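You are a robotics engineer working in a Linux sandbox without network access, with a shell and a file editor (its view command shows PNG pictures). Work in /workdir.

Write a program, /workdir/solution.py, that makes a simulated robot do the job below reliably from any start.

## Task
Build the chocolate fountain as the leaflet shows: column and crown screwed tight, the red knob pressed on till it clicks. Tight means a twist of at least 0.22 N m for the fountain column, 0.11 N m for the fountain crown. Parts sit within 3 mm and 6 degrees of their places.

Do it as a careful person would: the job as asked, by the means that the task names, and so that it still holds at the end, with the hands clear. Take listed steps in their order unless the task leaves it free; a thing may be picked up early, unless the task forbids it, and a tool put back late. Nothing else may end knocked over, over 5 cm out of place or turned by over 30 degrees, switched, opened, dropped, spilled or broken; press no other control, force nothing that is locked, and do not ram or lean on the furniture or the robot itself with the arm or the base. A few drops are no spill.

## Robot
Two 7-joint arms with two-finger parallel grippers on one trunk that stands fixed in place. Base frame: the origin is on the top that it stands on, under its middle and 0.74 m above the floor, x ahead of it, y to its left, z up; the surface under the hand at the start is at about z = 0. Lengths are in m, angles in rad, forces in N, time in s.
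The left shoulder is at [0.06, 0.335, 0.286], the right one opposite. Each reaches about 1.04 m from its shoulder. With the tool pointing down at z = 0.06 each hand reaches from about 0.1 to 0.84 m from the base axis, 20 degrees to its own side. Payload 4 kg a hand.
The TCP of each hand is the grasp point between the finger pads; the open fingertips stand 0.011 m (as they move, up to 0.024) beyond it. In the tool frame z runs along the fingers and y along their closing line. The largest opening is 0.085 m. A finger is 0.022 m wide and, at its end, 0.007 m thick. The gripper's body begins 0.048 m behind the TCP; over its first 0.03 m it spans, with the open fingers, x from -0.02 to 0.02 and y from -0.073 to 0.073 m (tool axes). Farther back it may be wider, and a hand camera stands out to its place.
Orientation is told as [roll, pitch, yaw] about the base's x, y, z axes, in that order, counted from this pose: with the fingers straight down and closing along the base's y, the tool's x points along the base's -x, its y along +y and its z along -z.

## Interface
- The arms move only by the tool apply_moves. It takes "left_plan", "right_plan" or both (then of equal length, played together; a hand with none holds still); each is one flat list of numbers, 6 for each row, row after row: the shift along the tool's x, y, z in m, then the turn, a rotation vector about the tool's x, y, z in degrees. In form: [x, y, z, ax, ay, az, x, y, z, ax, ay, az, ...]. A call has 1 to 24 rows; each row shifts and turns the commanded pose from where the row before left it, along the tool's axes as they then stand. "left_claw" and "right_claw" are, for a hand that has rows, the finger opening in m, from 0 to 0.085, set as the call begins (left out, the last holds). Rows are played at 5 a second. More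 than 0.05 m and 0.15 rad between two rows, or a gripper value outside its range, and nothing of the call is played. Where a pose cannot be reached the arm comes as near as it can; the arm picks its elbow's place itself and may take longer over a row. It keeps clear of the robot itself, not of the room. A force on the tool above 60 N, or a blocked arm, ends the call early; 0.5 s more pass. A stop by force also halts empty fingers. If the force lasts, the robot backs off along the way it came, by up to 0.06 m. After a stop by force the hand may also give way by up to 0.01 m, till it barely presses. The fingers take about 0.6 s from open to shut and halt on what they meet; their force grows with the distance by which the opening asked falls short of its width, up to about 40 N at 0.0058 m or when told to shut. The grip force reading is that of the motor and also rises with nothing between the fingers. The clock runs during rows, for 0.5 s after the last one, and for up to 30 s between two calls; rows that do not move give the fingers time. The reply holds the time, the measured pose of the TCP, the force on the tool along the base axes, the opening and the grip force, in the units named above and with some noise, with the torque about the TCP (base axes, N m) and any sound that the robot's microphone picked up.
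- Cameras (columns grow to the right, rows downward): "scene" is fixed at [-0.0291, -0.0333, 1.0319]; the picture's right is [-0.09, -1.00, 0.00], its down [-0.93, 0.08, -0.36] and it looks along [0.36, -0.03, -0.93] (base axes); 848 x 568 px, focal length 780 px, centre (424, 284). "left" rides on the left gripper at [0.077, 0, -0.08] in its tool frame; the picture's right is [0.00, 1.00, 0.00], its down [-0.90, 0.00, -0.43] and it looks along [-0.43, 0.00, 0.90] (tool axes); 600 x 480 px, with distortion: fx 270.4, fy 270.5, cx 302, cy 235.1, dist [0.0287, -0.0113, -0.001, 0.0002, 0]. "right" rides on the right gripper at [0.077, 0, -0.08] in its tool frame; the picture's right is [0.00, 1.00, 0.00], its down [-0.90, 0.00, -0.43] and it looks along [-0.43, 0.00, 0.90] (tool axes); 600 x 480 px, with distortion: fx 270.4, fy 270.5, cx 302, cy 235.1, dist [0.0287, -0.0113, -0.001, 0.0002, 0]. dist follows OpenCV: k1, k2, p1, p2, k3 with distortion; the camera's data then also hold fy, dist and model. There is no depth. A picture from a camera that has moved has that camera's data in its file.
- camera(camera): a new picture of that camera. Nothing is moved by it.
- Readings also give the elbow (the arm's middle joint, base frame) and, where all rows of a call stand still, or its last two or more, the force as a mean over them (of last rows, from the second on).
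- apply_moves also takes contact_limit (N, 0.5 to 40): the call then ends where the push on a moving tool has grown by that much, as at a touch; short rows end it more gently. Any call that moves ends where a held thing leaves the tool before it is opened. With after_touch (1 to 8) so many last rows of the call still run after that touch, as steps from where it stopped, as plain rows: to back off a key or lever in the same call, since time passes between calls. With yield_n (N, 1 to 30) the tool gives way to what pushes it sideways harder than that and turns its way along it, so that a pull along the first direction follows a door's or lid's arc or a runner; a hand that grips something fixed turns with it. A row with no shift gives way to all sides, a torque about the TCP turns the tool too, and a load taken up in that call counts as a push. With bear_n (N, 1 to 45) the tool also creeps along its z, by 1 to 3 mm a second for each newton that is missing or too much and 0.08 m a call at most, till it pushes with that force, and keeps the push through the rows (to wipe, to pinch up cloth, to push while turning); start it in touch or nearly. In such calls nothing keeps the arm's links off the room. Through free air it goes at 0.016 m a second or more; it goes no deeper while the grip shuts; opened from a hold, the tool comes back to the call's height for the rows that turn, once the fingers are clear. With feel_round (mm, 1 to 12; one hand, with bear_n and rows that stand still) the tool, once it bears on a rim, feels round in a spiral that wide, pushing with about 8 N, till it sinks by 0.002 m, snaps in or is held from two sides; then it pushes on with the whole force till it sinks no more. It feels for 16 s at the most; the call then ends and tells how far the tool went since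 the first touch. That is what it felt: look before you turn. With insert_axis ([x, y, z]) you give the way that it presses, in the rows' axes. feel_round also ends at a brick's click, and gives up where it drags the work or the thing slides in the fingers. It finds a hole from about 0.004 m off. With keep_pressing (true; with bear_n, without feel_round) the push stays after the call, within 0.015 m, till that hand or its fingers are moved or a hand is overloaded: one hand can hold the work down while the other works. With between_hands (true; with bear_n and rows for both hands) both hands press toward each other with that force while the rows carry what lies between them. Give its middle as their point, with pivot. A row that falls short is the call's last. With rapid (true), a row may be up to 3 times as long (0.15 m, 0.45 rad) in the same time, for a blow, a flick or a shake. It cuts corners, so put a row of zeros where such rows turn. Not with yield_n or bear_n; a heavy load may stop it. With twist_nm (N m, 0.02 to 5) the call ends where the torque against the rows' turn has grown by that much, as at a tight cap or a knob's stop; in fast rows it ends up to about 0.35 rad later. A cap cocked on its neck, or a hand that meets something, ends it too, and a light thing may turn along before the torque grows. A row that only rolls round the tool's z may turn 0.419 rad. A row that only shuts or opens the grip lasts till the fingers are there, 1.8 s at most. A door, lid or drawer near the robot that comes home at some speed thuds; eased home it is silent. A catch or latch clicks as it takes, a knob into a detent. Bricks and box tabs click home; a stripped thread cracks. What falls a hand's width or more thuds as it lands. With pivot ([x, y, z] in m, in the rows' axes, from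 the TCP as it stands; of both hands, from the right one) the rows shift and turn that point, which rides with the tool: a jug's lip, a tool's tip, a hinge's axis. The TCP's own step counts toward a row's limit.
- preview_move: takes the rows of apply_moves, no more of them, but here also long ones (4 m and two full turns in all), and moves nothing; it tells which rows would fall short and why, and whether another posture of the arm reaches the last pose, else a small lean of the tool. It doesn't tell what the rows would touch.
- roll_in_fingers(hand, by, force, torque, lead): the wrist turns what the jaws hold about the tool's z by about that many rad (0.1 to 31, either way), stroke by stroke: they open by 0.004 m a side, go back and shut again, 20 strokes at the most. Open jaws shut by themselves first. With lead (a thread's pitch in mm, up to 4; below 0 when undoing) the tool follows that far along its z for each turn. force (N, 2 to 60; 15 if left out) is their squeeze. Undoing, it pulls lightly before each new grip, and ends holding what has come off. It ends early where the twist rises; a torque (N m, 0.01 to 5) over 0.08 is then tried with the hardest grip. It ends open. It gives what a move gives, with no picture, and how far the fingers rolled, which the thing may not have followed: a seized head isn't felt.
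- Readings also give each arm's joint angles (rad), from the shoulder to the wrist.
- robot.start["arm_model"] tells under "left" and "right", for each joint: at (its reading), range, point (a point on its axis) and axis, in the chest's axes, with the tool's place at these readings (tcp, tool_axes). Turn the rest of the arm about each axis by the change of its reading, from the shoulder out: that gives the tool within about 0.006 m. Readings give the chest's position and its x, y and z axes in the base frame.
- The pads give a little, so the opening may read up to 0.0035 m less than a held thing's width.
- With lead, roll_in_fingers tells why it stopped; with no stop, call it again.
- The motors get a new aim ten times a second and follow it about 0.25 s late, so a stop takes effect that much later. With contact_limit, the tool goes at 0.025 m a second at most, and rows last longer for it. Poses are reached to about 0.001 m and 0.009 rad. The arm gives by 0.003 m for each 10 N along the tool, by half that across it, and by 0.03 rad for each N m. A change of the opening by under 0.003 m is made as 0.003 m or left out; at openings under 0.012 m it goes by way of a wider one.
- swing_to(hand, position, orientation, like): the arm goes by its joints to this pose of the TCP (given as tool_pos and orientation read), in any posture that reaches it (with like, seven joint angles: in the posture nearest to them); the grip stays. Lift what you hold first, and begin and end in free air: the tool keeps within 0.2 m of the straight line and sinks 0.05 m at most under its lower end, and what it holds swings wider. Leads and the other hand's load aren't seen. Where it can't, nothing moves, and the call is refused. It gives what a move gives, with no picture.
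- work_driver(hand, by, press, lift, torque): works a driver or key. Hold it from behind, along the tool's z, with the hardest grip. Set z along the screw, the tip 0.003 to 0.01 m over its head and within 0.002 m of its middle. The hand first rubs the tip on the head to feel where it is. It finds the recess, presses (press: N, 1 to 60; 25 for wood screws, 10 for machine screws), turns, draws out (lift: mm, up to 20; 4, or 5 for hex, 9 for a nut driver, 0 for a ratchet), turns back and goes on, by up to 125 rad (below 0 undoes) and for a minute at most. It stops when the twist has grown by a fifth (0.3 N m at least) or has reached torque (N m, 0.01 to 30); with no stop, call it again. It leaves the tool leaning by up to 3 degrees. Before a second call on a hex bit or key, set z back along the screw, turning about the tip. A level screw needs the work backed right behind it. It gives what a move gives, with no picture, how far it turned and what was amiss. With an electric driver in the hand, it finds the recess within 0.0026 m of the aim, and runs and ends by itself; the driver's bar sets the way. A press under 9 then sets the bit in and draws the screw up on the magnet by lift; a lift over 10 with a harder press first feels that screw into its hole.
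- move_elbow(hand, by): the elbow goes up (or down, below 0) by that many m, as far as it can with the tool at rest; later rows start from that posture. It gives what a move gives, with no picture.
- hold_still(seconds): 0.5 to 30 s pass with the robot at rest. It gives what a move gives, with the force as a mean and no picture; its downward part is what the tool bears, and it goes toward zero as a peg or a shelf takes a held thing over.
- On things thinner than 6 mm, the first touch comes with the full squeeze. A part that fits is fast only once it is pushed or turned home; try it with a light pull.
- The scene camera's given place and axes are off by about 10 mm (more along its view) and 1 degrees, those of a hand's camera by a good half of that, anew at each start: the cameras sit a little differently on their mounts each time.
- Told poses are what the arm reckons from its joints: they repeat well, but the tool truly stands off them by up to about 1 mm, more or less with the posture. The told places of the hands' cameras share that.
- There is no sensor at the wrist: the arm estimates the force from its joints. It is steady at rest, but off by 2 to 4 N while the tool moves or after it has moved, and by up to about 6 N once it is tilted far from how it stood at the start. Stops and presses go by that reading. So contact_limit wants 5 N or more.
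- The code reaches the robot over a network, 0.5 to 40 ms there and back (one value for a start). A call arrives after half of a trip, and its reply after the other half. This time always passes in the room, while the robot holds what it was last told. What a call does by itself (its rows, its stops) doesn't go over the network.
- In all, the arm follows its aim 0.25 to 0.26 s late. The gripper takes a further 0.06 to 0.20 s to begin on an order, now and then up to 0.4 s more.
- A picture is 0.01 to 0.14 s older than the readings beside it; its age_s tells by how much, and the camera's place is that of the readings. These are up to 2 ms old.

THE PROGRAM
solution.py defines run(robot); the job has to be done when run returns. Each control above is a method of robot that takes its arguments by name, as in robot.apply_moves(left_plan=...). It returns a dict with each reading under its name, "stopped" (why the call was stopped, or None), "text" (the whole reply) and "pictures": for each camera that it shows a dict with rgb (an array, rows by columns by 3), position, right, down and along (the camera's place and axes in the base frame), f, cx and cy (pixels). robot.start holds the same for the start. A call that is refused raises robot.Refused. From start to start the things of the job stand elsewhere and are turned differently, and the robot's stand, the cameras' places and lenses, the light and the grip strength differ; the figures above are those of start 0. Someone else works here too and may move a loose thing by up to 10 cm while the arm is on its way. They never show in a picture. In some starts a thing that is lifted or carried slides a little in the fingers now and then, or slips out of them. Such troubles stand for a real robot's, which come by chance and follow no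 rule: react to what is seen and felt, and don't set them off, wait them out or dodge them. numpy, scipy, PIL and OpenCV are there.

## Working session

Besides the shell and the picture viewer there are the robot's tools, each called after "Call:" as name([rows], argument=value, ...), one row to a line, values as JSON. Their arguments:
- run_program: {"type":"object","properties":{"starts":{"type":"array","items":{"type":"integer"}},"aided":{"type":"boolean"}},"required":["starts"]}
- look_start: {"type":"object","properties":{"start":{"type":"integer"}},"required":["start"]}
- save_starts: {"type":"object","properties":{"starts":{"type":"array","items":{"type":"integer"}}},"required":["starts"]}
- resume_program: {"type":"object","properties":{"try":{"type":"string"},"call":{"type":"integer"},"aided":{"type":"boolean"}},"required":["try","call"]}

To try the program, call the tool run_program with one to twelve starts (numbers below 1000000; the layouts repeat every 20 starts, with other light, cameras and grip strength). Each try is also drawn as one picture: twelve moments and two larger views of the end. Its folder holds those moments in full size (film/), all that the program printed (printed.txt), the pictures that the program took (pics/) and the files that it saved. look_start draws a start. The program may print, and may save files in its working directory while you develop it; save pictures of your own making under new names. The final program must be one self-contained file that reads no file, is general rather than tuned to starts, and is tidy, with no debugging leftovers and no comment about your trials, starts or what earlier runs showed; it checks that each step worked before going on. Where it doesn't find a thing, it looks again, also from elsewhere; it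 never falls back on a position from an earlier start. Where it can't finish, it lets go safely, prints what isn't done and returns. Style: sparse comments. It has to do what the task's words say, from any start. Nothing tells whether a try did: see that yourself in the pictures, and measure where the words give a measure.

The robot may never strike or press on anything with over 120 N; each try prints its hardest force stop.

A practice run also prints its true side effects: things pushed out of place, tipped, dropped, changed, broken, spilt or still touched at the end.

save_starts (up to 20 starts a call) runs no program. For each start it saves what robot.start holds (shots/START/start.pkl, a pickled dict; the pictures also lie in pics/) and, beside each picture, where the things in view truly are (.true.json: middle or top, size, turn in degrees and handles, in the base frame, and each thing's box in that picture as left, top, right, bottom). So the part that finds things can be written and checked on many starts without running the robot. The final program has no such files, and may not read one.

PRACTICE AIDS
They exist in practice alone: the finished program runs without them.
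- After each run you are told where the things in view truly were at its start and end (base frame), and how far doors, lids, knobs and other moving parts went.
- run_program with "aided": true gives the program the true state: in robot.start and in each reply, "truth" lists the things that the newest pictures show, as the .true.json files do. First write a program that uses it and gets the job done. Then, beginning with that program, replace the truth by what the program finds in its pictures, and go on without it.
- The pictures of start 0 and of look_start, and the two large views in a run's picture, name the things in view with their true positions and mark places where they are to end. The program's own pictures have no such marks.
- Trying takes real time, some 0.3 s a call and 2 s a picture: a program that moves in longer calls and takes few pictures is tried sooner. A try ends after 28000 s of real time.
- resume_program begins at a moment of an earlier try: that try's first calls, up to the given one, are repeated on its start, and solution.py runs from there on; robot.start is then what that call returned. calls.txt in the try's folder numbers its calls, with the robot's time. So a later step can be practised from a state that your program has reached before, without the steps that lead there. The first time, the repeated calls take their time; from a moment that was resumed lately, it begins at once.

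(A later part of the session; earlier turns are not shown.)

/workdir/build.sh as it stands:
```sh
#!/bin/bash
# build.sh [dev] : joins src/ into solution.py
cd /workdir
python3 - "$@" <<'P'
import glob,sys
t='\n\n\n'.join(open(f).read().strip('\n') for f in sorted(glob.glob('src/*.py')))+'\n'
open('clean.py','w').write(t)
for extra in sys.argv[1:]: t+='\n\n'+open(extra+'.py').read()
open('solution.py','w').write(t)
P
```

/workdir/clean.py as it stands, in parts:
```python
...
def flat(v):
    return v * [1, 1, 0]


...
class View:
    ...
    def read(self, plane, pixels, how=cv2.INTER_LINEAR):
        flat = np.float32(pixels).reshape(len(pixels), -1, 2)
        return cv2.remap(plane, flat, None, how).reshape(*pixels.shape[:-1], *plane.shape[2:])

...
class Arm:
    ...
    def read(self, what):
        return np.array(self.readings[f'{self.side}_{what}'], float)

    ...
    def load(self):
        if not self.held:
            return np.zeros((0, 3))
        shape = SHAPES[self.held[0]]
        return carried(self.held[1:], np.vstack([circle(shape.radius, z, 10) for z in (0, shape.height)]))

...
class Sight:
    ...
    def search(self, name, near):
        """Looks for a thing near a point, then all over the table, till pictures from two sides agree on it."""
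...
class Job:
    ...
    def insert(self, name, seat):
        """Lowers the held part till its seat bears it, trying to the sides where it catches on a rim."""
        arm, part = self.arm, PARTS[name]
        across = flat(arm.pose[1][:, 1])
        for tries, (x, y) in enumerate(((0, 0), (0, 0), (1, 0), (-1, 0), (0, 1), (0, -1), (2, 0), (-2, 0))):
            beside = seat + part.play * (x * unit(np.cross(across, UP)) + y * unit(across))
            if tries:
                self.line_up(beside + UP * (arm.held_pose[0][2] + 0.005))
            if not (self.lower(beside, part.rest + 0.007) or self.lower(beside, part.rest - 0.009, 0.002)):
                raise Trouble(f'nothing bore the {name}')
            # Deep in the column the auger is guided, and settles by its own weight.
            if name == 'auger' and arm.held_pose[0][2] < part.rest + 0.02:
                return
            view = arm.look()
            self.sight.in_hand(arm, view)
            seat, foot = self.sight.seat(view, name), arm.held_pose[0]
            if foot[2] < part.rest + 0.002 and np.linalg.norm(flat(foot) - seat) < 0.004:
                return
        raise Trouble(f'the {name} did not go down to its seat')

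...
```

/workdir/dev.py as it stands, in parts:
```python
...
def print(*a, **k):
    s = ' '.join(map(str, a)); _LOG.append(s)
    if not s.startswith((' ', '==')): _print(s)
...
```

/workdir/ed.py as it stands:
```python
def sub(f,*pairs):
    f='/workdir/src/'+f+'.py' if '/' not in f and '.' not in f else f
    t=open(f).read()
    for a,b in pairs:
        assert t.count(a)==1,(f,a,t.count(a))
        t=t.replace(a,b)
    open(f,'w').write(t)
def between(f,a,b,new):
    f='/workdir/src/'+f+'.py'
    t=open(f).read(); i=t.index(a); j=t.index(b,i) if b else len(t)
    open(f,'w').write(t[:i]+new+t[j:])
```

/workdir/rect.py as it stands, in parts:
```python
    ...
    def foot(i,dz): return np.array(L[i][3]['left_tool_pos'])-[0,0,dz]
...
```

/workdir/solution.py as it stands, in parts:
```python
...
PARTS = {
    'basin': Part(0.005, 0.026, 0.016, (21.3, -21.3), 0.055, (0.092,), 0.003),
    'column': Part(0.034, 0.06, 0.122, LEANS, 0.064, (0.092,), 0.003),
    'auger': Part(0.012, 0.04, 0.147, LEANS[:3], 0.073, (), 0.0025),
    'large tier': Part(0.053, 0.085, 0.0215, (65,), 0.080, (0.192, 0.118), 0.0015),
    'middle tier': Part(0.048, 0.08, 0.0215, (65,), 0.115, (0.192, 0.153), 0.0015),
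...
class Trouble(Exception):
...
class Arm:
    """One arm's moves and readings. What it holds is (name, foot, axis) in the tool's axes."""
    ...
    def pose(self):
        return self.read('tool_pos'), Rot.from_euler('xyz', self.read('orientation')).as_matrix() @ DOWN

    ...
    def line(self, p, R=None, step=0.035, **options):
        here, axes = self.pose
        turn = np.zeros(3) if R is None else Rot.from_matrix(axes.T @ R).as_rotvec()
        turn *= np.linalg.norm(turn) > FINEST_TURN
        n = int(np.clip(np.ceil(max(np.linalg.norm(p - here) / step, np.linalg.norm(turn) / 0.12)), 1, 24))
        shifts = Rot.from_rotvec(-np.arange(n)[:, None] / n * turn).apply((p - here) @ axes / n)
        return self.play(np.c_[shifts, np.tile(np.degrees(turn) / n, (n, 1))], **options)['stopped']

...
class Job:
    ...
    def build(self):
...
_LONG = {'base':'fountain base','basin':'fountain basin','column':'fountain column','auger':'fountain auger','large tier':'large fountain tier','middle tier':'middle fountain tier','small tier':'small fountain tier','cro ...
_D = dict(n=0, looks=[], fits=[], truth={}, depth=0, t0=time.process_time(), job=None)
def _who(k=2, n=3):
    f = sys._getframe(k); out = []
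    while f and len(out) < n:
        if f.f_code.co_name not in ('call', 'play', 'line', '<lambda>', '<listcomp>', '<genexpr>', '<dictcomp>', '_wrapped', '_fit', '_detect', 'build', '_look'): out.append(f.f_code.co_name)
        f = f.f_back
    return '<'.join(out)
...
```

```bash
cd /workdir; python3 summ.py 37 x | cut -c1-330; ls runs | tail -12; cp -r src src_037; cat runs/037_start112/printed.txt | tail -20 | cut -c1-600; ls runs/037_start112
```

```text
## 037_start107 ['The fountain is built.', 'calls 369 looks 71 cpu 54']
     12.7 0.30 0.27 0.24 0.68  12.4 0.58  heard: snap@press 31.6 | inserts 7 | low [(0.47, 'v[59]', 'seat<insert', 'column'), (0.52, 'v[47]', 'locate<check_on', 'knob'), (0.53, 'v[51]', 'seat<put_on', 'stack6'), (0.54, 'v[37]', 'seat<insert', 'column')]
## 037_start111 ['The fountain is built.', 'calls 351 looks 71 cpu 53']
     12.5 0.42  12.4 0.50  heard: snap@press 19.9 | inserts 7 | low [(0.51, 'v[59]', 'seat<insert', 'column'), (0.55, 'v[47]', 'locate<check_on', 'knob'), (0.56, 'v[35]', 'seat<put_on', 'stack4'), (0.58, 'v[31]', 'locate<check_on', 'knob')]
## 037_start112 ['The fountain is built.', 'calls 428 looks 78 cpu 62']
    54 While trying to put on the basin: the basin has been moved.
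    202 While trying to screw the column tight: the column is not tight yet.
     12.7 0.26 0.04 0.02 0.05  0.7 0.41  12.4 0.49  heard: snap@press 20.2 | inserts 10 | low [(0.23, 'v[11]', 'locate<pick', 'basin'), (0.5, 'v[58]', 'seat<put_on', 'stack6'), (0.54, 'v[43]', 'seat<insert', 'column'), (0.54, 'v[52]', 'seat<insert', 'stack5')]
## 037_start113 ['The fountain is built.', 'calls 386 looks 73 cpu 57']
    57 While trying to put on the basin: the basin has been moved.
     15.2 0.44  12.2 0.29 0.44  heard: snap@press 20.3 | inserts 7 | low [(0.0, 'v[33]', 'locate<check_on', 'crown'), (0.0, 'v[33]', 'locate<check_on', 'knob'), (0.0, 'v[41]', 'locate<check_on', 'knob'), (0.17, 'v[11]', 'locate<pick', 'basin')]
## 037_start114 ['The fountain is built.', 'calls 345 looks 71 cpu 56']
     12.7 0.51  12.4 0.68  heard: snap@press 32.0 | inserts 7 | low [(0.44, 'v[59]', 'seat<insert', 'column'), (0.46, 'v[13]', 'in_hand<put_on', 'basin'), (0.52, 'v[31]', 'locate<check_on', 'knob'), (0.54, 'v[47]', 'locate<check_on', 'knob')]
## 037_start925 ['The fountain is built.', 'calls 373 looks 73 cpu 58']
    50 While trying to put on the basin: the basin has been moved.
     12.7 0.50  12.4 0.43  heard: snap@press 20.3 | inserts 7 | low [(0.22, 'v[11]', 'locate<pick', 'basin'), (0.49, 'v[53]', 'seat<put_on', 'column'), (0.51, 'v[49]', 'locate<check_on', 'knob'), (0.51, 'v[53]', 'seat<put_on', 'stack6')]
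## 037_start926 ['The fountain is built.', 'calls 361 looks 71 cpu 57']
     12.5 0.45  12.4 0.59  heard: snap@press 20.4 | inserts 7 | low [(0.0, 'v[39]', 'locate<check_on', 'knob'), (0.48, 'v[51]', 'seat<put_on', 'stack6'), (0.51, 'v[35]', 'seat<put_on', 'stack4'), (0.54, 'v[36]', 'seat<put_on', 'stack4')]
## 037_start935 ['The fountain is built.', 'calls 355 looks 71 cpu 60']
     12.8 0.50  12.4 0.40  heard: snap@press 32.1 | inserts 7 | low [(0.47, 'v[58]', 'seat<put_on', 'column'), (0.48, 'v[37]', 'seat<insert', 'stack4'), (0.51, 'v[31]', 'locate<check_on', 'knob'), (0.51, 'v[47]', 'locate<check_on', 'knob')]
033_start106
033_start107
033_start108
033_start109
037_start107
037_start111
037_start112
037_start113
037_start114
037_start925
037_start926
037_start935
While trying to put on the basin: the basin has been moved.
While trying to screw the column tight: the column is not tight yet.
The fountain is built.
calls 428 looks 78 cpu 62
calls.txt
film
film.png
log.pkl
log.txt
pics
printed.txt
solution.py
```

```bash
cd /workdir; grep -n "^==\|in_hand<insert" runs/037_start112/log.txt | cut -c1-130; sed -n 55,112p runs/037_start112/log.txt | cut -c1-200
```

```text
41:== put_on basin cpu 29
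59:== put_on basin cpu 31
88:     fit v[17] in_hand<insert basin: 0.91 [ 0.3446 -0.0307  0.0548] ax[0.005 0.001]
89:     fit v[17] in_hand<insert basin: 0.91 [ 0.3446 -0.0307  0.0549] ax[0.005 0.001]
94:== put_on column cpu 33
120:     fit v[24] in_hand<insert column: 0.69 [ 0.3445 -0.0305  0.0642] ax[ 0.002 -0.   ]
121:     fit v[24] in_hand<insert column: 0.69 [ 0.3446 -0.0306  0.0644] ax[ 0.002 -0.001]
126:== screw column cpu 36
204:== screw column cpu 37
220:== put_on auger cpu 38
250:== put_on large tier cpu 40
288:     fit v[41] in_hand<insert large tier: 0.68 [ 0.3462 -0.0319  0.0821] ax[-0.013 -0.015]
289:     fit v[41] in_hand<insert large tier: 0.68 [ 0.3463 -0.032   0.0823] ax[-0.016 -0.016]
295:     fit v[42] in_hand<insert large tier: 0.67 [ 0.346  -0.0329  0.0823] ax[-0.007 -0.008]
296:     fit v[42] in_hand<insert large tier: 0.67 [ 0.3454 -0.033   0.0806] ax[0.008 0.006]
302:     fit v[43] in_hand<insert large tier: 0.70 [ 0.3467 -0.0334  0.0826] ax[-0.003 -0.003]
303:     fit v[43] in_hand<insert large tier: 0.70 [ 0.346  -0.0336  0.0807] ax[0.014 0.012]
309:     fit v[44] in_hand<insert large tier: 0.65 [ 0.3451 -0.0319  0.0809] ax[0.021 0.006]
310:     fit v[44] in_hand<insert large tier: 0.66 [ 0.345  -0.0317  0.0806] ax[0.022 0.004]
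316:== put_on middle tier cpu 46
348:     fit v[52] in_hand<insert middle tier: 0.74 [ 0.3456 -0.032   0.1152] ax[-0.008 -0.009]
349:     fit v[52] in_hand<insert middle tier: 0.74 [ 0.3457 -0.0319  0.1155] ax[-0.013 -0.012]
355:== put_on small tier cpu 49
390:     fit v[59] in_hand<insert small tier: 0.68 [ 0.3457 -0.0314  0.1511] ax[ 0.004 -0.01 ]
391:     fit v[59] in_hand<insert small tier: 0.69 [ 0.3457 -0.0314  0.1518] ax[ 0.005 -0.017]
397:== put_on crown cpu 52
425:     fit v[66] in_hand<insert crown: 0.72 [ 0.3454 -0.0336  0.2034] ax[-0.002 -0.002]
426:     fit v[66] in_hand<insert crown: 0.72 [ 0.3453 -0.0337  0.2034] ax[-0.002 -0.002]
432:== screw crown cpu 56
462:== put_on knob cpu 57
490:     fit v[75] in_hand<insert knob: 0.73 [ 0.3469 -0.0327  0.2449] ax[-0.002  0.006]
491:     fit v[75] in_hand<insert knob: 0.74 [ 0.347  -0.0322  0.2453] ax[-0.     0.014]
497:== press knob cpu 61
While trying to put on the basin: the basin has been moved.
  #45 120s l grip<back_off<run p[0.4382 0.3839 0.0774] o[-21.3   0.  -45.1] F[0.2, -2.5, 1.6] w0.0297 q[-0.3  0.7 -0.   1.7 -0.2  1.  -1.9] 
  #46 121s l back_off<run<run p[0.448  0.3949 0.1146] o[-21.3   0.  -45.1] F[-0.7, -1.5, 1.4] w0.0297 q[-0.3  0.7  0.   1.7 -0.2  1.2 -1.9] 
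  #47 122s l go<rise<back_off p[0.4483 0.3948 0.2349] o[-21.3  -0.1 -45.1] F[-1.0, -0.8, -0.1] w0.0297 q[-0.3  0.5  0.   1.5 -0.2  1.5 -2. ] 
== put_on basin cpu 31
  #48 124s l swing<swing<travel p[0.3968 0.3519 0.2355] o[-21.2  -0.1 -45.1] F[-1.0, -1.4, 0.6] w0.0297 q[-0.2  0.4  0.   1.7 -0.2  1.4 -2. ] dq 0.01 
     fit v[12] locate<check_on base: 0.67 [ 0.3447 -0.0318  0.0001] ax[-0.001 -0.   ]
     fit v[12] locate<check_on basin: 0.89 [0.322  0.2778 0.0037] ax[-0.001  0.001]
     fit v[12] locate<check_on auger: 0.62 [0.2943 0.1593 0.0067] ax[-0. -0.]
     fit v[12] locate<check_on middle tier: 0.59 [ 0.2457 -0.2086  0.0038] ax[-0. -0.]
     fit v[12] locate<check_on small tier: 0.67 [ 0.21   -0.3506  0.004 ] ax[-0. -0.]
     fit v[12] locate<check_on crown: 0.72 [0.2215 0.3495 0.0035] ax[0. 0.]
     fit v[12] locate<check_on knob: 0.63 [0.2214 0.2492 0.0033] ax[-0. -0.]
  #51 127s l go<pick<put_on p[0.3968 0.3523 0.0771] o[-21.5   0.  -45.2] F[0.5, -0.6, 0.7] w0.0257 q[-0.2  0.6 -0.   1.9 -0.2  0.9 -1.9] 
     fit v[13] locate<pick basin: 0.89 [0.322  0.2783 0.0038] ax[-0.001  0.002]
  #54 130s l go<pick<put_on p[0.3869 0.3432 0.0429] o[-21.4   0.  -45.1] F[-1.3, -1.8, 1.5] w0.0257 q[-0.2  0.7 -0.   2.  -0.3  0.8 -1.9] 
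     fit v[14] locate<pick basin: 0.87 [0.3218 0.2785 0.0037] ax[-0.001  0.001]
  #57 133s l grip<pick<put_on p[0.3871 0.3434 0.0432] o[-21.1   0.  -45.1] F[-1.2, -2.2, 1.4] w0.0067 q[-0.2  0.7 -0.   2.  -0.3  0.8 -1.9] 
  #58 135s l go<pick<put_on p[0.3867 0.3438 0.0791] o[-20.9   0.  -45.1] F[-1.6, -0.9, -0.6] w0.0067 q[-0.2  0.6  0.   1.9 -0.2  0.9 -1.9] 
  #59 136s l go<rise<pick p[0.3877 0.3441 0.2498] o[-21.4  -0.1 -45.1] F[-1.3, -1.7, -1.9] w0.0067 q[-0.2  0.3  0.   1.7 -0.2  1.4 -2.1] 
  #60 139s l swing<swing<travel p[ 0.4264 -0.09    0.2493] o[-21.    0.2 -75. ] F[-0.1, -0.4, -1.0] w0.0067 q[ 0.7  0.8 -0.   0.9 -0.3  1.7 -2.5] dq 0.01 
     fit v[15] in_hand<put_on basin: 0.92 [ 0.3394 -0.1124  0.2099] ax[ 0.001 -0.002]
     fit v[15] in_hand<put_on basin: 0.93 [ 0.3394 -0.1123  0.21  ] ax[ 0.001 -0.002]
     fit v[15] locate<put_on base: 0.71 [ 0.3442 -0.0306 -0.    ] ax[-0.     0.001]
     fit v[15] seat<put_on base: 0.72 [ 0.3439 -0.0307 -0.0001] ax[0.    0.001]
  #63 142s l go<settle<line_up p[ 0.4306 -0.0079  0.2495] o[-21.    0.1 -75. ] F[-1.3, 0.3, -1.8] w0.0067 q[ 0.6  0.7  0.   1.1 -0.3  1.6 -2.4] 
  #64 143s l go<put_on<run p[ 0.4316 -0.008   0.1311] o[-21.    0.2 -75. ] F[-1.0, -0.8, -0.7] w0.0067 q[ 0.6  0.8  0.   1.3 -0.3  1.3 -2.3] 
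     fit v[16] in_hand<put_on basin: 0.94 [ 0.3445 -0.0308  0.0917] ax[ 0.001 -0.002]
     fit v[16] in_hand<put_on basin: 0.94 [ 0.3445 -0.0308  0.0917] ax[ 0.    -0.002]
     fit v[16] seat<put_on base: 0.84 [ 0.3439 -0.0306 -0.0004] ax[-0.  0.]
  #67 147s l lower<insert<put_on p[ 0.4311 -0.0079  0.1015] o[-21.    0.2 -75. ] F[-1.4, -0.3, -1.1] w0.0067 q[ 0.6  0.8  0.   1.3 -0.3  1.2 -2.3] 
  #68 149s l lower<insert<put_on p[ 0.4317 -0.0081  0.0946] o[-21.1   0.1 -75.1] F[-0.3, -0.8, -0.4] w0.0067 q[ 0.6  0.8  0.   1.3 -0.3  1.2 -2.3] >> ['stopped in row 7 (left hand): the force on the t
  #69 150s l lower<insert<put_on p[ 0.4315 -0.0079  0.0946] o[-21.1   0.1 -75. ] F[-0.1, 0.1, -0.4] w0.0067 q[ 0.6  0.8  0.   1.3 -0.3  1.2 -2.3] >> ['stopped in row 3 (left hand): the force on the to
     fit v[17] in_hand<insert basin: 0.91 [ 0.3446 -0.0307  0.0548] ax[0.005 0.001]
     fit v[17] in_hand<insert basin: 0.91 [ 0.3446 -0.0307  0.0549] ax[0.005 0.001]
     fit v[17] seat<insert base: 0.80 [ 0.3438 -0.0307  0.    ] ax[-0.  0.]
  #72 153s l grip<let_go<put_on p[ 0.431  -0.0076  0.0941] o[-21.1   0.1 -75. ] F[-0.2, -1.0, 1.2] w0.0265 q[ 0.6  0.8  0.   1.3 -0.3  1.2 -2.3] 
  #73 154s l go<let_go<put_on p[ 0.4444 -0.0045  0.1295] o[-21.    0.1 -75. ] F[-0.5, -0.3, 1.3] w0.0265 q[ 0.6  0.8  0.   1.3 -0.3  1.3 -2.3] 
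     fit v[18] on_fountain<sits basin: 0.94 [ 0.3447 -0.0306  0.0544] ax[-0.     0.002]
== put_on column cpu 33
  #76 158s l go<rise<swing p[ 0.4443 -0.0046  0.2351] o[-21.    0.1 -75. ] F[-0.5, -1.1, 0.4] w0.0265 q[ 0.6  0.7  0.   1.1 -0.3  1.6 -2.3] 
  #77 163s l swing<swing<travel p[0.4041 0.1588 0.2343] o[   0.     0.3 -164.8] F[-0.5, -1.2, 1.0] w0.0265 q[ 0.4  0.3 -0.   1.8  0.   1.1 -0.7] dq 0.05 
     fit v[19] locate<check_on column: 0.76 [0.4046 0.1599 0.0038] ax[0. 0.]
     fit v[19] locate<check_on crown: 0.67 [0.222  0.3498 0.0034] ax[-0.  0.]
     fit v[19] locate<check_on knob: 0.80 [0.2218 0.2499 0.0032] ax[ 0. -0.]
  #80 165s l go<pick<put_on p[0.405  0.1594 0.1923] o[   0.     0.2 -165.2] F[-0.2, -1.5, 1.0] w0.0605 q[ 0.4  0.3 -0.   1.9  0.   0.9 -0.7] 
     fit v[20] locate<pick column: 0.71 [0.4047 0.1598 0.0037] ax[0.001 0.   ]
  #83 169s l go<pick<put_on p[0.4048 0.1604 0.1483] o[  -0.1    0.2 -165.2] F[0.0, -0.7, 1.6] w0.0605 q[ 0.4  0.4 -0.   2.   0.   0.8 -0.7] 
     fit v[21] locate<pick column: 0.68 [0.4043 0.16   0.0037] ax[0.001 0.   ]
  #86 172s l grip<pick<put_on p[0.405  0.1603 0.1487] o[   0.     0.3 -165.2] F[0.1, -0.9, 1.6] w0.0335 q[ 0.4  0.4 -0.   2.   0.   0.8 -0.7] 
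  #87 173s l go<pick<put_on p[0.4046 0.1605 0.1837] o[   0.     0.3 -165.2] F[-0.7, 1.1, -1.6] w0.0335 q[ 0.4  0.3 -0.   1.9  0.   0.9 -0.7] 
  #88 174s l go<rise<pick p[0.4052 0.161  0.3555] o[   0.     0.2 -165.3] F[-0.5, 0.3, -1.4] w0.0335 q[ 0.4  0.2 -0.   1.5  0.   1.5 -0.7] 
  #89 177s l swing<swing<travel p[ 0.2668 -0.0104  0.3551] o[  0.1   0.2 164.6] F[0.7, -0.6, -1.3] w0.0335 q[ 1.   0.2 -0.   1.5  0.   1.5 -0.8] dq 0.04 
     fit v[22] in_hand<put_on column: 0.70 [ 0.2663 -0.0107  0.21  ] ax[0.005 0.002]
     fit v[22] in_hand<put_on column: 0.71 [ 0.2664 -0.0107  0.2102] ax[0.006 0.001]
     fit v[22] locate<put_on stack2: 0.86 [ 0.3449 -0.031  -0.0002] ax[-0.     0.001]
     fit v[22] seat<put_on stack2: 0.85 [ 0.3449 -0.031  -0.0002] ax[ 0. -0.]
  #92 179s l go<settle<line_up p[ 0.3457 -0.0309  0.3546] o[  0.1   0.2 164.7] F[-0.1, -2.0, -1.2] w0.0335 q[ 0.9  0.4 -0.   1.3  0.   1.5 -0.6] 
```

```bash
cd /workdir; sed -n 274,315p runs/037_start112/log.txt | sed 's/ q\[[^]]*\]//' | cut -c1-200; sed -n 132,160p runs/037_start112/log.txt | sed 's/ q\[[^]]*\]//' | cut -c1-260
```

```text
     fit v[39] in_hand<put_on large tier: 0.74 [ 0.3473 -0.0311  0.1919] ax[ 0.007 -0.051]
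     fit v[39] in_hand<put_on large tier: 0.76 [ 0.3473 -0.0308  0.1915] ax[ 0.008 -0.054]
     fit v[39] seat<put_on stack4: 0.58 [ 0.3455 -0.0323 -0.0003] ax[0.002 0.001]
     fit v[39] seat<put_on column: 0.68 [ 0.3457 -0.0322  0.058 ] ax[0. 0.]
  #235 440s r go<settle<line_up p[ 0.3468 -0.0394  0.2306] o[ -1.1  62.3 -76.2] F[0.7, -0.1, 3.9] w0.0521 
  #236 444s r lower<put_on<run p[ 0.3465 -0.0398  0.1576] o[ -1.1  62.4 -76.2] F[1.1, 1.1, 4.4] w0.0521 
     fit v[40] in_hand<put_on large tier: 0.69 [ 0.3455 -0.0317  0.1176] ax[ 0.005 -0.008]
     fit v[40] in_hand<put_on large tier: 0.69 [ 0.3455 -0.0315  0.1171] ax[ 0.004 -0.011]
     fit v[40] seat<put_on stack4: 0.57 [ 0.346  -0.0328  0.0007] ax[0.002 0.002]
     fit v[40] seat<put_on column: 0.68 [ 0.3461 -0.0324  0.0584] ax[-0.     0.001]
  #239 447s r go<settle<line_up p[ 0.3466 -0.0398  0.1583] o[ -0.4  61.4 -75.6] F[0.7, 1.3, 4.2] w0.0521 
  #240 449s r lower<insert<put_on p[ 0.3463 -0.0399  0.1268] o[ -0.5  61.5 -75.7] F[1.7, 0.1, 4.0] w0.0521 
  #241 450s r lower<insert<put_on p[ 0.3469 -0.04    0.1217] o[ -0.8  61.6 -75.9] F[1.5, -0.1, 4.9] w0.0521 >> ['stopped in row 6 (right hand): the force on the tool changed by as much as was asked; t
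  #242 452s r lower<insert<put_on p[ 0.3469 -0.0401  0.1217] o[ -0.8  61.6 -75.9] F[1.5, -0.3, 5.3] w0.0521 >> ['stopped in row 3 (right hand): the force on the tool changed by as much as was asked; t
     fit v[41] in_hand<insert large tier: 0.68 [ 0.3462 -0.0319  0.0821] ax[-0.013 -0.015]
     fit v[41] in_hand<insert large tier: 0.68 [ 0.3463 -0.032   0.0823] ax[-0.016 -0.016]
     fit v[41] seat<insert stack4: 0.59 [ 0.3461 -0.0324  0.0001] ax[-0.001 -0.001]
     fit v[41] seat<insert column: 0.58 [ 0.3461 -0.0327  0.0591] ax[-0.    -0.001]
  #245 454s r go<settle<line_up p[ 0.3464 -0.0405  0.1269] o[ -2.2  60.8 -77.1] F[1.8, 1.7, 1.3] w0.0521 
  #246 456s r lower<insert<put_on p[ 0.3468 -0.0403  0.122 ] o[ -1.8  61.1 -76.7] F[2.1, 1.8, 4.3] w0.0521 >> ['stopped in row 5 (right hand): the force on the tool changed by as much as was asked; th
  #247 457s r lower<insert<put_on p[ 0.3468 -0.0405  0.122 ] o[ -1.8  61.  -76.7] F[2.0, 1.6, 4.6] w0.0521 >> ['stopped in row 3 (right hand): the force on the tool changed by as much as was asked; th
     fit v[42] in_hand<insert large tier: 0.67 [ 0.346  -0.0329  0.0823] ax[-0.007 -0.008]
     fit v[42] in_hand<insert large tier: 0.67 [ 0.3454 -0.033   0.0806] ax[0.008 0.006]
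     fit v[42] seat<insert stack4: 0.56 [ 0.3462 -0.0323  0.0002] ax[-0.001 -0.001]
     fit v[42] seat<insert column: 0.55 [ 0.346  -0.0323  0.0582] ax[-0.    -0.001]
  #250 459s r go<settle<line_up p[ 0.3477 -0.0408  0.1266] o[ -2.9  60.3 -77.8] F[1.3, 2.0, 1.3] w0.0521 
  #251 460s r lower<insert<put_on p[ 0.3473 -0.0408  0.1222] o[ -2.9  60.5 -77.7] F[2.1, 1.1, 4.0] w0.0521 >> ['stopped in row 5 (right hand): the force on the tool changed by as much as was asked; th
  #252 462s r lower<insert<put_on p[ 0.3475 -0.041   0.1221] o[ -2.8  60.4 -77.7] F[2.7, 0.9, 3.9] w0.0521 >> ['stopped in row 3 (right hand): the force on the tool changed by as much as was asked; th
     fit v[43] in_hand<insert large tier: 0.70 [ 0.3467 -0.0334  0.0826] ax[-0.003 -0.003]
     fit v[43] in_hand<insert large tier: 0.70 [ 0.346  -0.0336  0.0807] ax[0.014 0.012]
     fit v[43] seat<insert stack4: 0.56 [ 0.3462 -0.0324  0.0001] ax[-0.001 -0.001]
     fit v[43] seat<insert column: 0.54 [ 0.346  -0.0324  0.0582] ax[ 0.    -0.001]
  #255 464s r go<settle<line_up p[ 0.3469 -0.0395  0.1272] o[ -3.6  60.6 -78.4] F[3.9, 0.6, 0.9] w0.0521 
  #256 466s r lower<insert<put_on p[ 0.347  -0.0394  0.1222] o[ -3.7  60.7 -78.4] F[1.8, 0.2, 4.3] w0.0521 >> ['stopped in row 5 (right hand): the force on the tool changed by as much as was asked; th
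  #257 467s r lower<insert<put_on p[ 0.3472 -0.0394  0.1222] o[ -3.6  60.7 -78.3] F[1.9, 1.1, 4.1] w0.0524 >> ['stopped in row 3 (right hand): the force on the tool changed by as much as was asked; th
     fit v[44] in_hand<insert large tier: 0.65 [ 0.3451 -0.0319  0.0809] ax[0.021 0.006]
     fit v[44] in_hand<insert large tier: 0.66 [ 0.345  -0.0317  0.0806] ax[0.022 0.004]
     fit v[44] seat<insert stack4: 0.56 [ 0.3461 -0.0322  0.0001] ax[-0.001 -0.001]
     fit v[44] seat<insert column: 0.57 [ 0.346  -0.0324  0.0583] ax[-0.001 -0.001]
  #260 470s r grip<let_go<put_on p[ 0.3464 -0.0385  0.1225] o[ -3.5  60.6 -78.2] F[1.7, 0.8, 3.4] w0.0853 
  #261 472s r go<let_go<put_on p[ 0.3623 -0.0929  0.1531] o[ -3.4  60.6 -78.3] F[0.8, 3.2, 4.2] w0.0853 
     fit v[45] on_fountain<sits large tier: 0.83 [ 0.3457 -0.0322  0.0809] ax[-0.002  0.   ]
  #109 202s l go<settle<screw p[ 0.3457 -0.0303  0.2094] o[   0.1    0.  -104.8] F[-1.1, -0.2, 0.5] w0.0599 
  #110 202s l go<settle<screw p[ 0.3443 -0.0308  0.2091] o[   0.1    0.1 -104.9] F[-1.0, -0.6, 0.7] w0.0599 
  #111 213s l screw<run<run p[ 0.3457 -0.0296  0.2075] o[ 0.1  0.  25.7] F[0.1, -0.3, 0.5] w0.0508 >> ['fingers rolled: 3.997', 'strokes: 2']
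  #112 216s l screw<run<run p[ 0.3464 -0.0298  0.2074] o[   0.    -0.1 -128.5] F[-0.1, 0.3, -0.5] w0.0599 
  #113 218s l go<settle<screw p[ 0.3439 -0.0295  0.2076] o[   0.1    0.1 -104.9] F[0.4, -2.0, 0.0] w0.0599 
  #114 218s l go<settle<screw p[ 0.3452 -0.0314  0.2068] o[   0.     0.1 -105.1] F[-0.2, -2.3, 0.6] w0.0599 
  #115 219s l go<settle<screw p[ 0.3443 -0.0306  0.2081] o[   0.     0.1 -105.1] F[-0.3, -2.4, 0.2] w0.0599 
  #116 229s l screw<run<run p[ 0.3455 -0.0295  0.2059] o[ 0.1  0.1 25.7] F[0.2, 0.9, 1.6] w0.0513 >> ['fingers rolled: 3.997', 'strokes: 2']
  #117 233s l screw<run<run p[ 0.3458 -0.0293  0.2056] o[   0.2    0.  -126.4] F[-0.4, -0.4, -0.5] w0.0599 
  #118 234s l go<settle<screw p[ 0.345  -0.0316  0.2062] o[  -0.2    0.  -105.3] F[0.7, 0.0, 0.4] w0.0599 
  #119 235s l go<settle<screw p[ 0.3442 -0.0299  0.205 ] o[  -0.3    0.  -105.4] F[0.4, 0.2, 0.9] w0.0599 
  #120 236s l go<settle<screw p[ 0.3453 -0.0305  0.206 ] o[  -0.2    0.  -105.4] F[-0.3, 0.0, 1.0] w0.0599 
  #121 246s l screw<run<run p[ 0.345  -0.0301  0.2039] o[ 0.3  0.2 25.8] F[-1.4, -0.2, -0.4] w0.0513 >> ['fingers rolled: 3.997', 'strokes: 2']
  #122 250s l screw<run<run p[ 0.3452 -0.0304  0.2037] o[   0.1    0.  -126.5] F[0.3, -0.4, 1.3] w0.0599 
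  #123 251s l go<settle<screw p[ 0.3447 -0.0304  0.204 ] o[  -0.3    0.1 -104.9] F[-0.4, -1.7, 0.4] w0.0599 
  #124 265s l screw<run<run p[ 0.3448 -0.0304  0.2037] o[  -0.1    0.3 -106.5] F[0.8, -0.6, 0.1] w0.0513 >> ['fingers rolled: 0.716', 'strokes: 2', 'stopped: the twist at the wrist rose to the torque asked for']
  #125 267s l grip<twist_borne<_twist p[ 0.3448 -0.0304  0.2037] o[  -0.1    0.3 -106.5] F[1.0, -0.7, 0.2] w0.0335 
  #126 268s l twist_borne<_twist<screw p[ 0.3448 -0.0304  0.2037] o[  -0.1    0.3 -107. ] F[1.0, -0.8, 0.3] w0.0335 
  #127 270s l twist_borne<_twist<screw p[ 0.3448 -0.0304  0.2037] o[  -0.1    0.3 -107.5] F[0.9, -0.4, 0.1] w0.0335 
  #128 271s l twist_borne<_twist<screw p[ 0.3448 -0.0304  0.2037] o[  -0.1    0.3 -108. ] F[1.4, -0.2, 0.0] w0.0335 
  #129 272s l twist_borne<_twist<screw p[ 0.3448 -0.0304  0.2037] o[  -0.1    0.3 -108.4] F[1.1, -0.5, 0.2] w0.0335 
  #130 273s l twist_borne<_twist<screw p[ 0.3448 -0.0303  0.2037] o[  -0.1    0.3 -109.1] F[1.3, -0.3, 0.1] w0.0335 
  #131 275s l twist_borne<_twist<screw p[ 0.3448 -0.0303  0.2037] o[   0.     0.3 -109.5] F[1.3, -0.3, 0.2] w0.0335 
  #132 276s l twist_borne<_twist<screw p[ 0.3448 -0.0302  0.2037] o[   0.     0.3 -110.3] F[1.2, -0.1, -0.3] w0.0335 
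  #133 277s l twist_borne<_twist<screw p[ 0.3448 -0.0302  0.2037] o[   0.     0.3 -111. ] F[1.1, -0.1, -0.1] w0.0335 
  #134 279s l twist_borne<_twist<screw p[ 0.3449 -0.0302  0.2037] o[   0.     0.2 -111.3] F[1.2, -0.3, 0.2] w0.0335 
  #135 280s l twist_borne<_twist<screw p[ 0.3449 -0.0302  0.2037] o[   0.     0.2 -111.8] F[0.8, -0.2, 0.2] w0.0335 
  #136 282s l grip<twist_borne<_twist p[ 0.3448 -0.0302  0.2037] o[   0.     0.2 -112.3] F[0.9, -0.4, 0.0] w0.0421 
     TWIST column  0.26 
```

```bash
cd /workdir; cat > t18.py <<'E'
import pickle,glob,collections,numpy as np,sys
rest={'basin':.055,'column':.064,'auger':.073,'large tier':.08,'middle tier':.115,'small tier':.15,'crown':.204,'knob':.2445}
D=collections.defaultdict(list); S=collections.defaultdict(list)
for d in sorted(glob.glob('runs/0*/log.pkl')):
    if int(d[5:8])<31: continue
    L=pickle.load(open(d,'rb'))
    for f in L['fits']:
        if f['who'].startswith('in_hand<insert') and f['extra'][0][0]==0.001: D[f['name']].append(round((f['pose'][0][2]-rest[f['name']])*1000,1))
        if f['name'] and f['pose'] is not None: S[f['who'].split('<')[0]+'<'+f['who'].split('<')[1],f['name']].append(f['score'])
for n,v in D.items(): v=sorted(v); print(n,len(v),v[:3],np.median(v),v[-8:])
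for k,v in sorted(S.items()):
    if 'check_on' not in k[0] and len(v)>10: print(k,len(v),np.round(sorted(v)[:4],2),round(np.median(v),2))
E
python3 t18.py | sed 's/np.float64//g'
```

```text
basin 31 [(-0.7), (-0.7), (-0.5)] 0.3 [(0.4), (0.5), (0.5), (0.5), (0.5), (0.7), (1.0), (1.0)]
column 31 [(-1.0), (-0.9), (-0.9)] -0.3 [(0.2), (0.2), (0.3), (0.4), (0.5), (0.8), (0.8), (0.9)]
large tier 36 [(-0.2), (-0.1), (-0.1)] 1.05 [(1.8), (2.0), (2.0), (2.1), (2.3), (2.6), (14.8), (22.2)]
middle tier 41 [(-1.6), (-1.5), (-1.0)] 0.0 [(2.8), (2.9), (8.8), (9.1), (13.2), (13.7), (19.6), (36.6)]
small tier 32 [(-0.3), (0.0), (0.2)] 1.0 [(1.4), (1.4), (1.5), (1.8), (1.8), (1.9), (2.0), (39.7)]
crown 31 [(-1.1), (-0.6), (-0.6)] -0.1 [(0.1), (0.2), (0.2), (0.2), (0.2), (0.3), (0.3), (0.4)]
knob 31 [(0.2), (0.2), (0.2)] 0.7 [(1.0), (1.0), (1.0), (1.0), (1.1), (1.4), (1.5), (1.6)]
auger 2 [(134.5), (134.6)] 134.55 [(134.5), (134.6)]
('circle_base<survey', 'base') 310 [0.14 0.18 0.27 0.3 ] 0.71
('in_hand<insert', 'basin') 62 [0.65 0.65 0.66 0.66] 0.82
('in_hand<insert', 'column') 62 [0.6  0.6  0.67 0.67] 0.73
('in_hand<insert', 'crown') 62 [0.62 0.63 0.65 0.65] 0.74
('in_hand<insert', 'knob') 62 [0.62 0.62 0.64 0.64] 0.68
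('in_hand<insert', 'large tier') 72 [0.58 0.58 0.58 0.59] 0.71
('in_hand<insert', 'middle tier') 82 [0.55 0.55 0.56 0.56] 0.69
('in_hand<insert', 'small tier') 64 [0.55 0.57 0.59 0.6 ] 0.7
('in_hand<put_on', 'auger') 62 [0.64 0.65 0.66 0.66] 0.85
('in_hand<put_on', 'basin') 124 [0.46 0.59 0.6  0.6 ] 0.85
('in_hand<put_on', 'column') 124 [0.62 0.62 0.62 0.63] 0.71
('in_hand<put_on', 'crown') 124 [0.59 0.6  0.61 0.61] 0.75
('in_hand<put_on', 'knob') 124 [0.64 0.66 0.66 0.66] 0.72
('in_hand<put_on', 'large tier') 186 [0.58 0.59 0.62 0.62] 0.77
('in_hand<put_on', 'middle tier') 192 [0.57 0.59 0.59 0.6 ] 0.77
('in_hand<put_on', 'small tier') 124 [0.69 0.7  0.7  0.7 ] 0.77
('locate<come_over', 'stack3') 36 [0.71 0.71 0.72 0.73] 0.77
('locate<come_over', 'stack8') 31 [0.66 0.66 0.66 0.67] 0.72
('locate<come_over', 'stack9') 31 [0.65 0.66 0.67 0.67] 0.71
('locate<pick', 'auger') 63 [0.51 0.57 0.58 0.6 ] 0.71
('locate<pick', 'basin') 70 [0.15 0.17 0.22 0.23] 0.86
('locate<pick', 'column') 64 [0.61 0.62 0.65 0.66] 0.71
('locate<pick', 'crown') 64 [0.2  0.62 0.63 0.65] 0.72
('locate<pick', 'knob') 66 [0.15 0.22 0.66 0.67] 0.77
('locate<pick', 'large tier') 67 [0.41 0.44 0.65 0.75] 0.83
('locate<pick', 'middle tier') 62 [0.62 0.73 0.75 0.76] 0.84
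('locate<pick', 'small tier') 71 [0.1  0.14 0.63 0.7 ] 0.77
('locate<put_on', 'base') 31 [0.59 0.61 0.64 0.64] 0.72
('locate<put_on', 'stack2') 31 [0.84 0.84 0.84 0.85] 0.89
('locate<put_on', 'stack3') 31 [0.69 0.71 0.75 0.75] 0.81
('locate<put_on', 'stack4') 31 [0.61 0.62 0.64 0.65] 0.71
('locate<put_on', 'stack5') 32 [0.63 0.65 0.67 0.67] 0.72
('locate<put_on', 'stack6') 31 [0.63 0.63 0.66 0.68] 0.72
('locate<put_on', 'stack7') 31 [0.58 0.59 0.62 0.62] 0.67
('locate<put_on', 'stack8') 31 [0.66 0.68 0.68 0.69] 0.72
('on_fountain<sits', 'auger') 31 [0.71 0.73 0.73 0.75] 0.78
('on_fountain<sits', 'basin') 31 [0.7  0.7  0.72 0.73] 0.83
('on_fountain<sits', 'column') 31 [0.62 0.68 0.69 0.7 ] 0.75
('on_fountain<sits', 'crown') 31 [0.61 0.62 0.64 0.67] 0.77
('on_fountain<sits', 'knob') 31 [0.65 0.66 0.68 0.68] 0.72
('on_fountain<sits', 'large tier') 31 [0.71 0.73 0.75 0.75] 0.81
('on_fountain<sits', 'middle tier') 31 [0.67 0.69 0.73 0.74] 0.78
('on_fountain<sits', 'small tier') 31 [0.59 0.65 0.66 0.67] 0.76
('on_fountain<top_of', 'column') 72 [0.64 0.65 0.65 0.66] 0.72
('on_fountain<top_of', 'crown') 62 [0.66 0.67 0.68 0.69] 0.78
('on_fountain<top_of', 'knob') 31 [0.54 0.56 0.56 0.57] 0.66
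('seat<insert', 'auger') 31 [0.   0.5  0.56 0.57] 0.67
('seat<insert', 'base') 31 [0.57 0.61 0.62 0.63] 0.7
('seat<insert', 'column') 142 [0.   0.38 0.41 0.43] 0.64
('seat<insert', 'crown') 31 [0.66 0.66 0.67 0.68] 0.76
('seat<insert', 'stack2') 31 [0.84 0.85 0.86 0.86] 0.89
('seat<insert', 'stack4') 36 [0.48 0.51 0.52 0.54] 0.58
('seat<insert', 'stack5') 41 [0.53 0.53 0.53 0.54] 0.62
('seat<insert', 'stack6') 32 [0.49 0.53 0.54 0.54] 0.6
('seat<insert', 'stack7') 31 [0.56 0.58 0.58 0.58] 0.64
('seat<put_on', 'auger') 62 [0.   0.   0.51 0.52] 0.72
('seat<put_on', 'base') 62 [0.58 0.62 0.64 0.64] 0.74
('seat<put_on', 'column') 344 [0.42 0.47 0.47 0.49] 0.69
('seat<put_on', 'crown') 62 [0.61 0.63 0.63 0.66] 0.8
('seat<put_on', 'stack2') 62 [0.84 0.84 0.84 0.84] 0.9
('seat<put_on', 'stack3') 31 [0.68 0.71 0.74 0.75] 0.8
('seat<put_on', 'stack4') 93 [0.47 0.48 0.5  0.5 ] 0.6
('seat<put_on', 'stack5') 96 [0.52 0.52 0.53 0.53] 0.63
('seat<put_on', 'stack6') 62 [0.45 0.48 0.49 0.5 ] 0.64
('seat<put_on', 'stack7') 62 [0.55 0.55 0.58 0.59] 0.65
('survey<run', 'auger') 31 [0.43 0.47 0.48 0.51] 0.57
('survey<run', 'base') 31 [0.55 0.56 0.58 0.59] 0.66
('survey<run', 'basin') 31 [0.48 0.54 0.56 0.57] 0.65
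('survey<run', 'column') 31 [0.5  0.51 0.52 0.55] 0.62
('survey<run', 'crown') 31 [0.47 0.48 0.52 0.52] 0.56
('survey<run', 'knob') 31 [0.52 0.52 0.57 0.58] 0.64
('survey<run', 'large tier') 31 [0.6  0.61 0.64 0.65] 0.73
('survey<run', 'middle tier') 31 [0.66 0.69 0.69 0.71] 0.78
('survey<run', 'small tier') 31 [0.58 0.63 0.65 0.65] 0.72
```

```bash
cd /workdir; cat > tight.py <<'E'
import re,sys
def check(run,s,y0,b0,b1,c,k):
    T=open(f'runs/{run:03d}_start{s}/log.txt').read().split('\n'); cur=None; d={}
    for l in T:
        if l.startswith('=='): cur=l.split(' cpu')[0][3:]
        m=re.search(r' grip<(pick|let_go).* o\[([^\]]*)\]',l)
        if m: d.setdefault(cur,{})[m[1]]=float(m[2].split()[2])
    w=lambda a:(a+180)%360-180
    pc,pk=(y0+d['put_on '+n]['let_go']-d['put_on '+n]['pick'] for n in ('column','crown'))
    print(run,s,'column beyond 720: %.0f'%w(pc-c+(b1-b0)),' crown beyond 720 (with what the column and base gave later): %.0f'%w(pk-k),' base %d'%(b0-b1))
if __name__=='__main__':
  for a in [(37,107,-90,-89,-90,-128,-50),(37,926,-90,-100,-100,-173,-105),(37,925,-90,-102,-102,-98,149),(37,935,-90,-90,-90,-127,-75),(37,111,-90,-98,-100,-134,-63),(37,112,-90,-89,-95,-134,-60),(37,113,-91,-76,-83,-135,-62),(37,114,-93,-93,-93,-117,-49),
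  (33,100,-92,-91,-91,-174,163),(33,101,-89,-97,-103,-179,178),(33,102,-90,-112,-112,-173,-61),(33,103,-89,-94,-95,-158,-76),(33,104,-90,-66,-67,171,-165),(33,105,-90,-102,-104,-172,159),(33,106,-90,-100,-100,171,-121),(33,108,-94,-105,-105,-147,-77),(33,109,-89,-105,-105,-171,167)]: check(*a)
E
python3 tight.py
```

```text
37 107 column beyond 720: 7  crown beyond 720 (with what the column and base gave later): -10  base 1
37 926 column beyond 720: 8  crown beyond 720 (with what the column and base gave later): 0  base 0
37 925 column beyond 720: 8  crown beyond 720 (with what the column and base gave later): 1  base 0
37 935 column beyond 720: 7  crown beyond 720 (with what the column and base gave later): 0  base 0
37 111 column beyond 720: 12  crown beyond 720 (with what the column and base gave later): 2  base 2
37 112 column beyond 720: 8  crown beyond 720 (with what the column and base gave later): 0  base 6
37 113 column beyond 720: 7  crown beyond 720 (with what the column and base gave later): 2  base 7
37 114 column beyond 720: 9  crown beyond 720 (with what the column and base gave later): 1  base 0
33 100 column beyond 720: 7  crown beyond 720 (with what the column and base gave later): 0  base 0
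33 101 column beyond 720: 9  crown beyond 720 (with what the column and base gave later): 3  base 6
33 102 column beyond 720: 8  crown beyond 720 (with what the column and base gave later): 1  base 0
33 103 column beyond 720: 8  crown beyond 720 (with what the column and base gave later): 2  base 1
33 104 column beyond 720: 8  crown beyond 720 (with what the column and base gave later): 0  base 1
33 105 column beyond 720: 5  crown beyond 720 (with what the column and base gave later): 6  base 2
33 106 column beyond 720: 9  crown beyond 720 (with what the column and base gave later): 1  base 0
33 108 column beyond 720: 8  crown beyond 720 (with what the column and base gave later): -2  base 0
33 109 column beyond 720: 7  crown beyond 720 (with what the column and base gave later): -1  base 0
```

```bash
cd /workdir; PYTHONPATH=/workdir python3 - <<'E'
from ed import *
sub('g_job',("""            if foot[2] < part.rest + 0.002 and np.linalg.norm(flat(foot) - seat) < 0.004:
""","""            down = foot[2] < part.rest + (0.004 if 'tier' in name else 0.002)
            if down and np.linalg.norm(flat(foot) - seat) < 0.004:
"""))
E
for f in runs/0*/log.txt runs/0[0-2]*/printed.txt; do grep -H -B2 -A1 "left the tool" $f 2>/dev/null | sed 's/ q\[[^]]*\]//; s/runs\///; s/\/log.txt//; s/\/printed.txt//' | cut -c1-150; done | grep -v "fit v" | head -60
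```

```text
032_start22-  #171 341s l grip<pick<put_on p[ 0.3771 -0.3169  0.0445] o[-0.2 65.1 74.9] F[-0.9, 0.6, 2.0] w0.0529 
032_start22-  #172 343s l go<pick<put_on p[ 0.3767 -0.3165  0.0785] o[-0.2 65.  74.8] F[-1.7, 1.8, 0.4] w0.0529 
032_start22:  #173 344s l go<rise<pick p[ 0.3775 -0.317   0.2134] o[-0.3 65.1 74.6] F[-0.3, 1.2, 1.8] w0.0000 >> ['stopped in row 5 (left hand): the h
032_start22-While trying to put on the large tier: the large tier slipped from the fingers.
032_start35-  #81 165s l grip<pick<put_on p[0.4051 0.2101 0.1492] o[  -0.2   -0.1 -165.2] F[0.9, -1.5, -0.2] w0.0337 
032_start35:  #82 167s l go<pick<put_on p[0.405  0.2102 0.1847] o[  -0.1   -0.1 -165.2] F[0.9, -2.0, -2.1] w0.0000 >> ['stopped in row 4 (left hand): 
032_start35-While trying to put on the column: the column slipped from the fingers.
032_start8-  #162 342s l go<rise<pick p[ 0.3584 -0.425   0.3134] o[ 0.3 65.1 75.3] F[2.1, 0.7, -1.2] w0.0520 
032_start8-  #163 345s l swing<swing<travel p[ 0.3553 -0.1979  0.3608] o[-9.9 66.1 45. ] F[3.0, -1.6, -1.8] w0.0520 dq 0.06 
032_start8:  #164 347s l swing<swing<travel p[0.3986 0.0337 0.314 ] o[-2.4 64.4 57.5] F[1.5, 0.2, 0.2] w0.0000 dq 0.07 >> ['heard: thud, thud', 'stopp
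032_start8-While trying to put on the large tier: the large tier slipped from the fingers.
033_start105-  #241 490s r grip<pick<put_on p[ 0.2401 -0.4861  0.045 ] o[   0.    65.  -134.9] F[2.3, -1.5, -2.6] w0.0425 
033_start105-  #242 492s r go<pick<put_on p[ 0.2401 -0.4859  0.0802] o[   0.    65.  -134.9] F[4.1, -1.6, -3.6] w0.0425 
033_start105:  #243 493s r go<rise<pick p[ 0.2395 -0.4854  0.2132] o[   0.2   64.6 -134.8] F[3.4, -0.5, -2.1] w0.0000 >> ['stopped in row 5 (right han
033_start105-While trying to put on the small tier: the small tier slipped from the fingers.
033_start106-  #234 441s r grip<pick<put_on p[ 0.2372 -0.3229  0.0455] o[ -0.1  64.8 -89.9] F[-0.4, -2.6, 0.4] w0.0428 
033_start106-  #235 443s r go<pick<put_on p[ 0.2372 -0.323   0.0806] o[  0.   64.8 -89.8] F[-0.3, -2.0, -1.5] w0.0428 
033_start106:  #236 444s r go<rise<pick p[ 0.2367 -0.3229  0.2304] o[  0.   64.6 -89.9] F[1.0, -2.7, -0.6] w0.0000 >> ['heard: thud', 'stopped in row 
033_start106-While trying to put on the small tier: the small tier slipped from the fingers.
012_start0-pre r t 353.6 [0.2878, -0.4197, 0.0437] [-0.005, 1.135, -1.485] F [-1.0, 4.2, 0.8] T [-0.4, 0.29, -0.16] w 0.08 0.1 E [0.1969, -0.685, 0.46
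012_start0-grip r t 356.4 [0.2878, -0.4197, 0.0438] [0.012, 1.135, -1.47] F [-1.3, 4.0, 0.8] T [-0.43, 0.31, -0.18] w 0.0428 39.5 E [0.195, -0.6851, 0
012_start0:   >> apply_moves ['stopped in row 4 (right hand): the held thing left the tool; the commanded pose is now the measured one']
012_start0-lift r t 358.7 [0.2883, -0.4194, 0.189] [-0.004, 1.128, -1.485] F [-1.3, 4.1, 0.4] T [-0.36, 0.38, -0.31] w 0.0 28.8 E [0.155, -0.6149, 0.5
019_start2-  #163 329s l grip<pick<put_on p[ 0.3774 -0.3192  0.0444] o[-0.2 65.2 74.9] F[-2.1, 1.5, -0.5] w0.0528 
019_start2:  #164 331s l go<pick<put_on p[ 0.3772 -0.3193  0.0793] o[-0.3 65.2 74.8] F[-1.1, -0.9, -0.6] w0.0389 >> ['stopped in row 4 (left hand): th
019_start2-While trying to put on the large tier: the large tier slipped from the fingers.
020_start7-  #81 166s l grip<pick<put_on p[0.4038 0.1595 0.1484] o[   0.     0.  -165.2] F[1.0, 0.1, 2.2] w0.0336 
020_start7-  #82 168s l go<pick<put_on p[0.4039 0.1593 0.1833] o[   0.     0.  -165.2] F[0.2, 0.1, -1.5] w0.0336 
020_start7:  #83 169s l go<rise<pick p[0.4039 0.1591 0.3034] o[   0.    -0.1 -165.2] F[-0.5, 0.4, 0.5] w0.0000 >> ['stopped in row 4 (left hand): the 
020_start7-While trying to put on the column: the column slipped from the fingers.
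--
020_start7-  #220 426s r grip<pick<put_on p[ 0.2471 -0.2192  0.0444] o[  0.2  65.  -29.9] F[-1.5, -0.4, 0.0] w0.0473 
020_start7-  #221 427s r go<pick<put_on p[ 0.2468 -0.2195  0.0792] o[  0.2  64.9 -29.8] F[-1.6, 0.4, -2.2] w0.0473 
020_start7:  #222 429s r go<rise<pick p[ 0.2468 -0.2196  0.1873] o[ -0.3  64.9 -30.4] F[-1.3, 1.2, -0.9] w0.0000 >> ['stopped in row 4 (right hand): t
020_start7-While trying to put on the middle tier: the middle tier slipped from the fingers.
```

```bash
cd /workdir; cat > drop.py <<'E'
_DROP = eval(open('/workdir/drop.txt').read()) if False else DROPS
_call0, _build0 = Arm.call, Job.build
def _call(self, control, **k):
    r = _call0(self, control, **k)
    if self.held and self.held[0] in _D['drops'] and control != 'hold_still':
        name, who = self.held[0], _who(1, 6)
        when = _D['drops'][name]
        hit = dict(A='rise' in who, B='swing' in who, C='line_up' in who, D='lower' in who or ('go<put_on' in who))[when[0]]
        if hit and when[1:] == 'h':
            p, R = self.pose
            self.held = None; self.line(p + [0, 0, 0.0]); hit = True
        if hit:
            del _D['drops'][name]; self.held = None
            p = self.pose[0]
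            _call0(self, 'apply_moves', **{self.side + '_plan': [0.0] * 24, self.side + '_claw': min(0.085, PARTS[name].width + 0.03)})
            _call0(self, 'hold_still', seconds=2)
            _call0(self, 'apply_moves', **{self.side + '_plan': [0.0] * 24, self.side + '_claw': 0.0})
            t = [x for x in self.robot.r.camera(camera='scene').get('truth', []) if x['name'] == _LONG[name]]
            print('DROP', name, when, p, [(x['centre'], x['tilt']) for x in t])
            raise Trouble(f'the {name} slipped from the fingers')
    return r
Arm.call = _call
def _build(self):
    rng = np.random.default_rng(int(abs(self.arm.pose[0][0]) * 1e4))
    _D['drops'] = {n: str(rng.choice(list(w))) for n, w in _DROP.items()}
    last = max(i for i, s in enumerate(self.steps) if s[0][11:] in _DROP)
    del self.steps[last + 1:]
    _build0(self)
Job.build = _build
E
cat > mkdrop.sh <<'E'
#!/bin/bash
cd /workdir; ./build.sh dev; echo "DROPS = $1" >> solution.py; sed 's/^_DROP = .*/_DROP = DROPS/' drop.py >> solution.py; python3 -c "import solution"
E
chmod +x mkdrop.sh; ./mkdrop.sh "{'column':'AAB'}"
```

```text
(no output)
```

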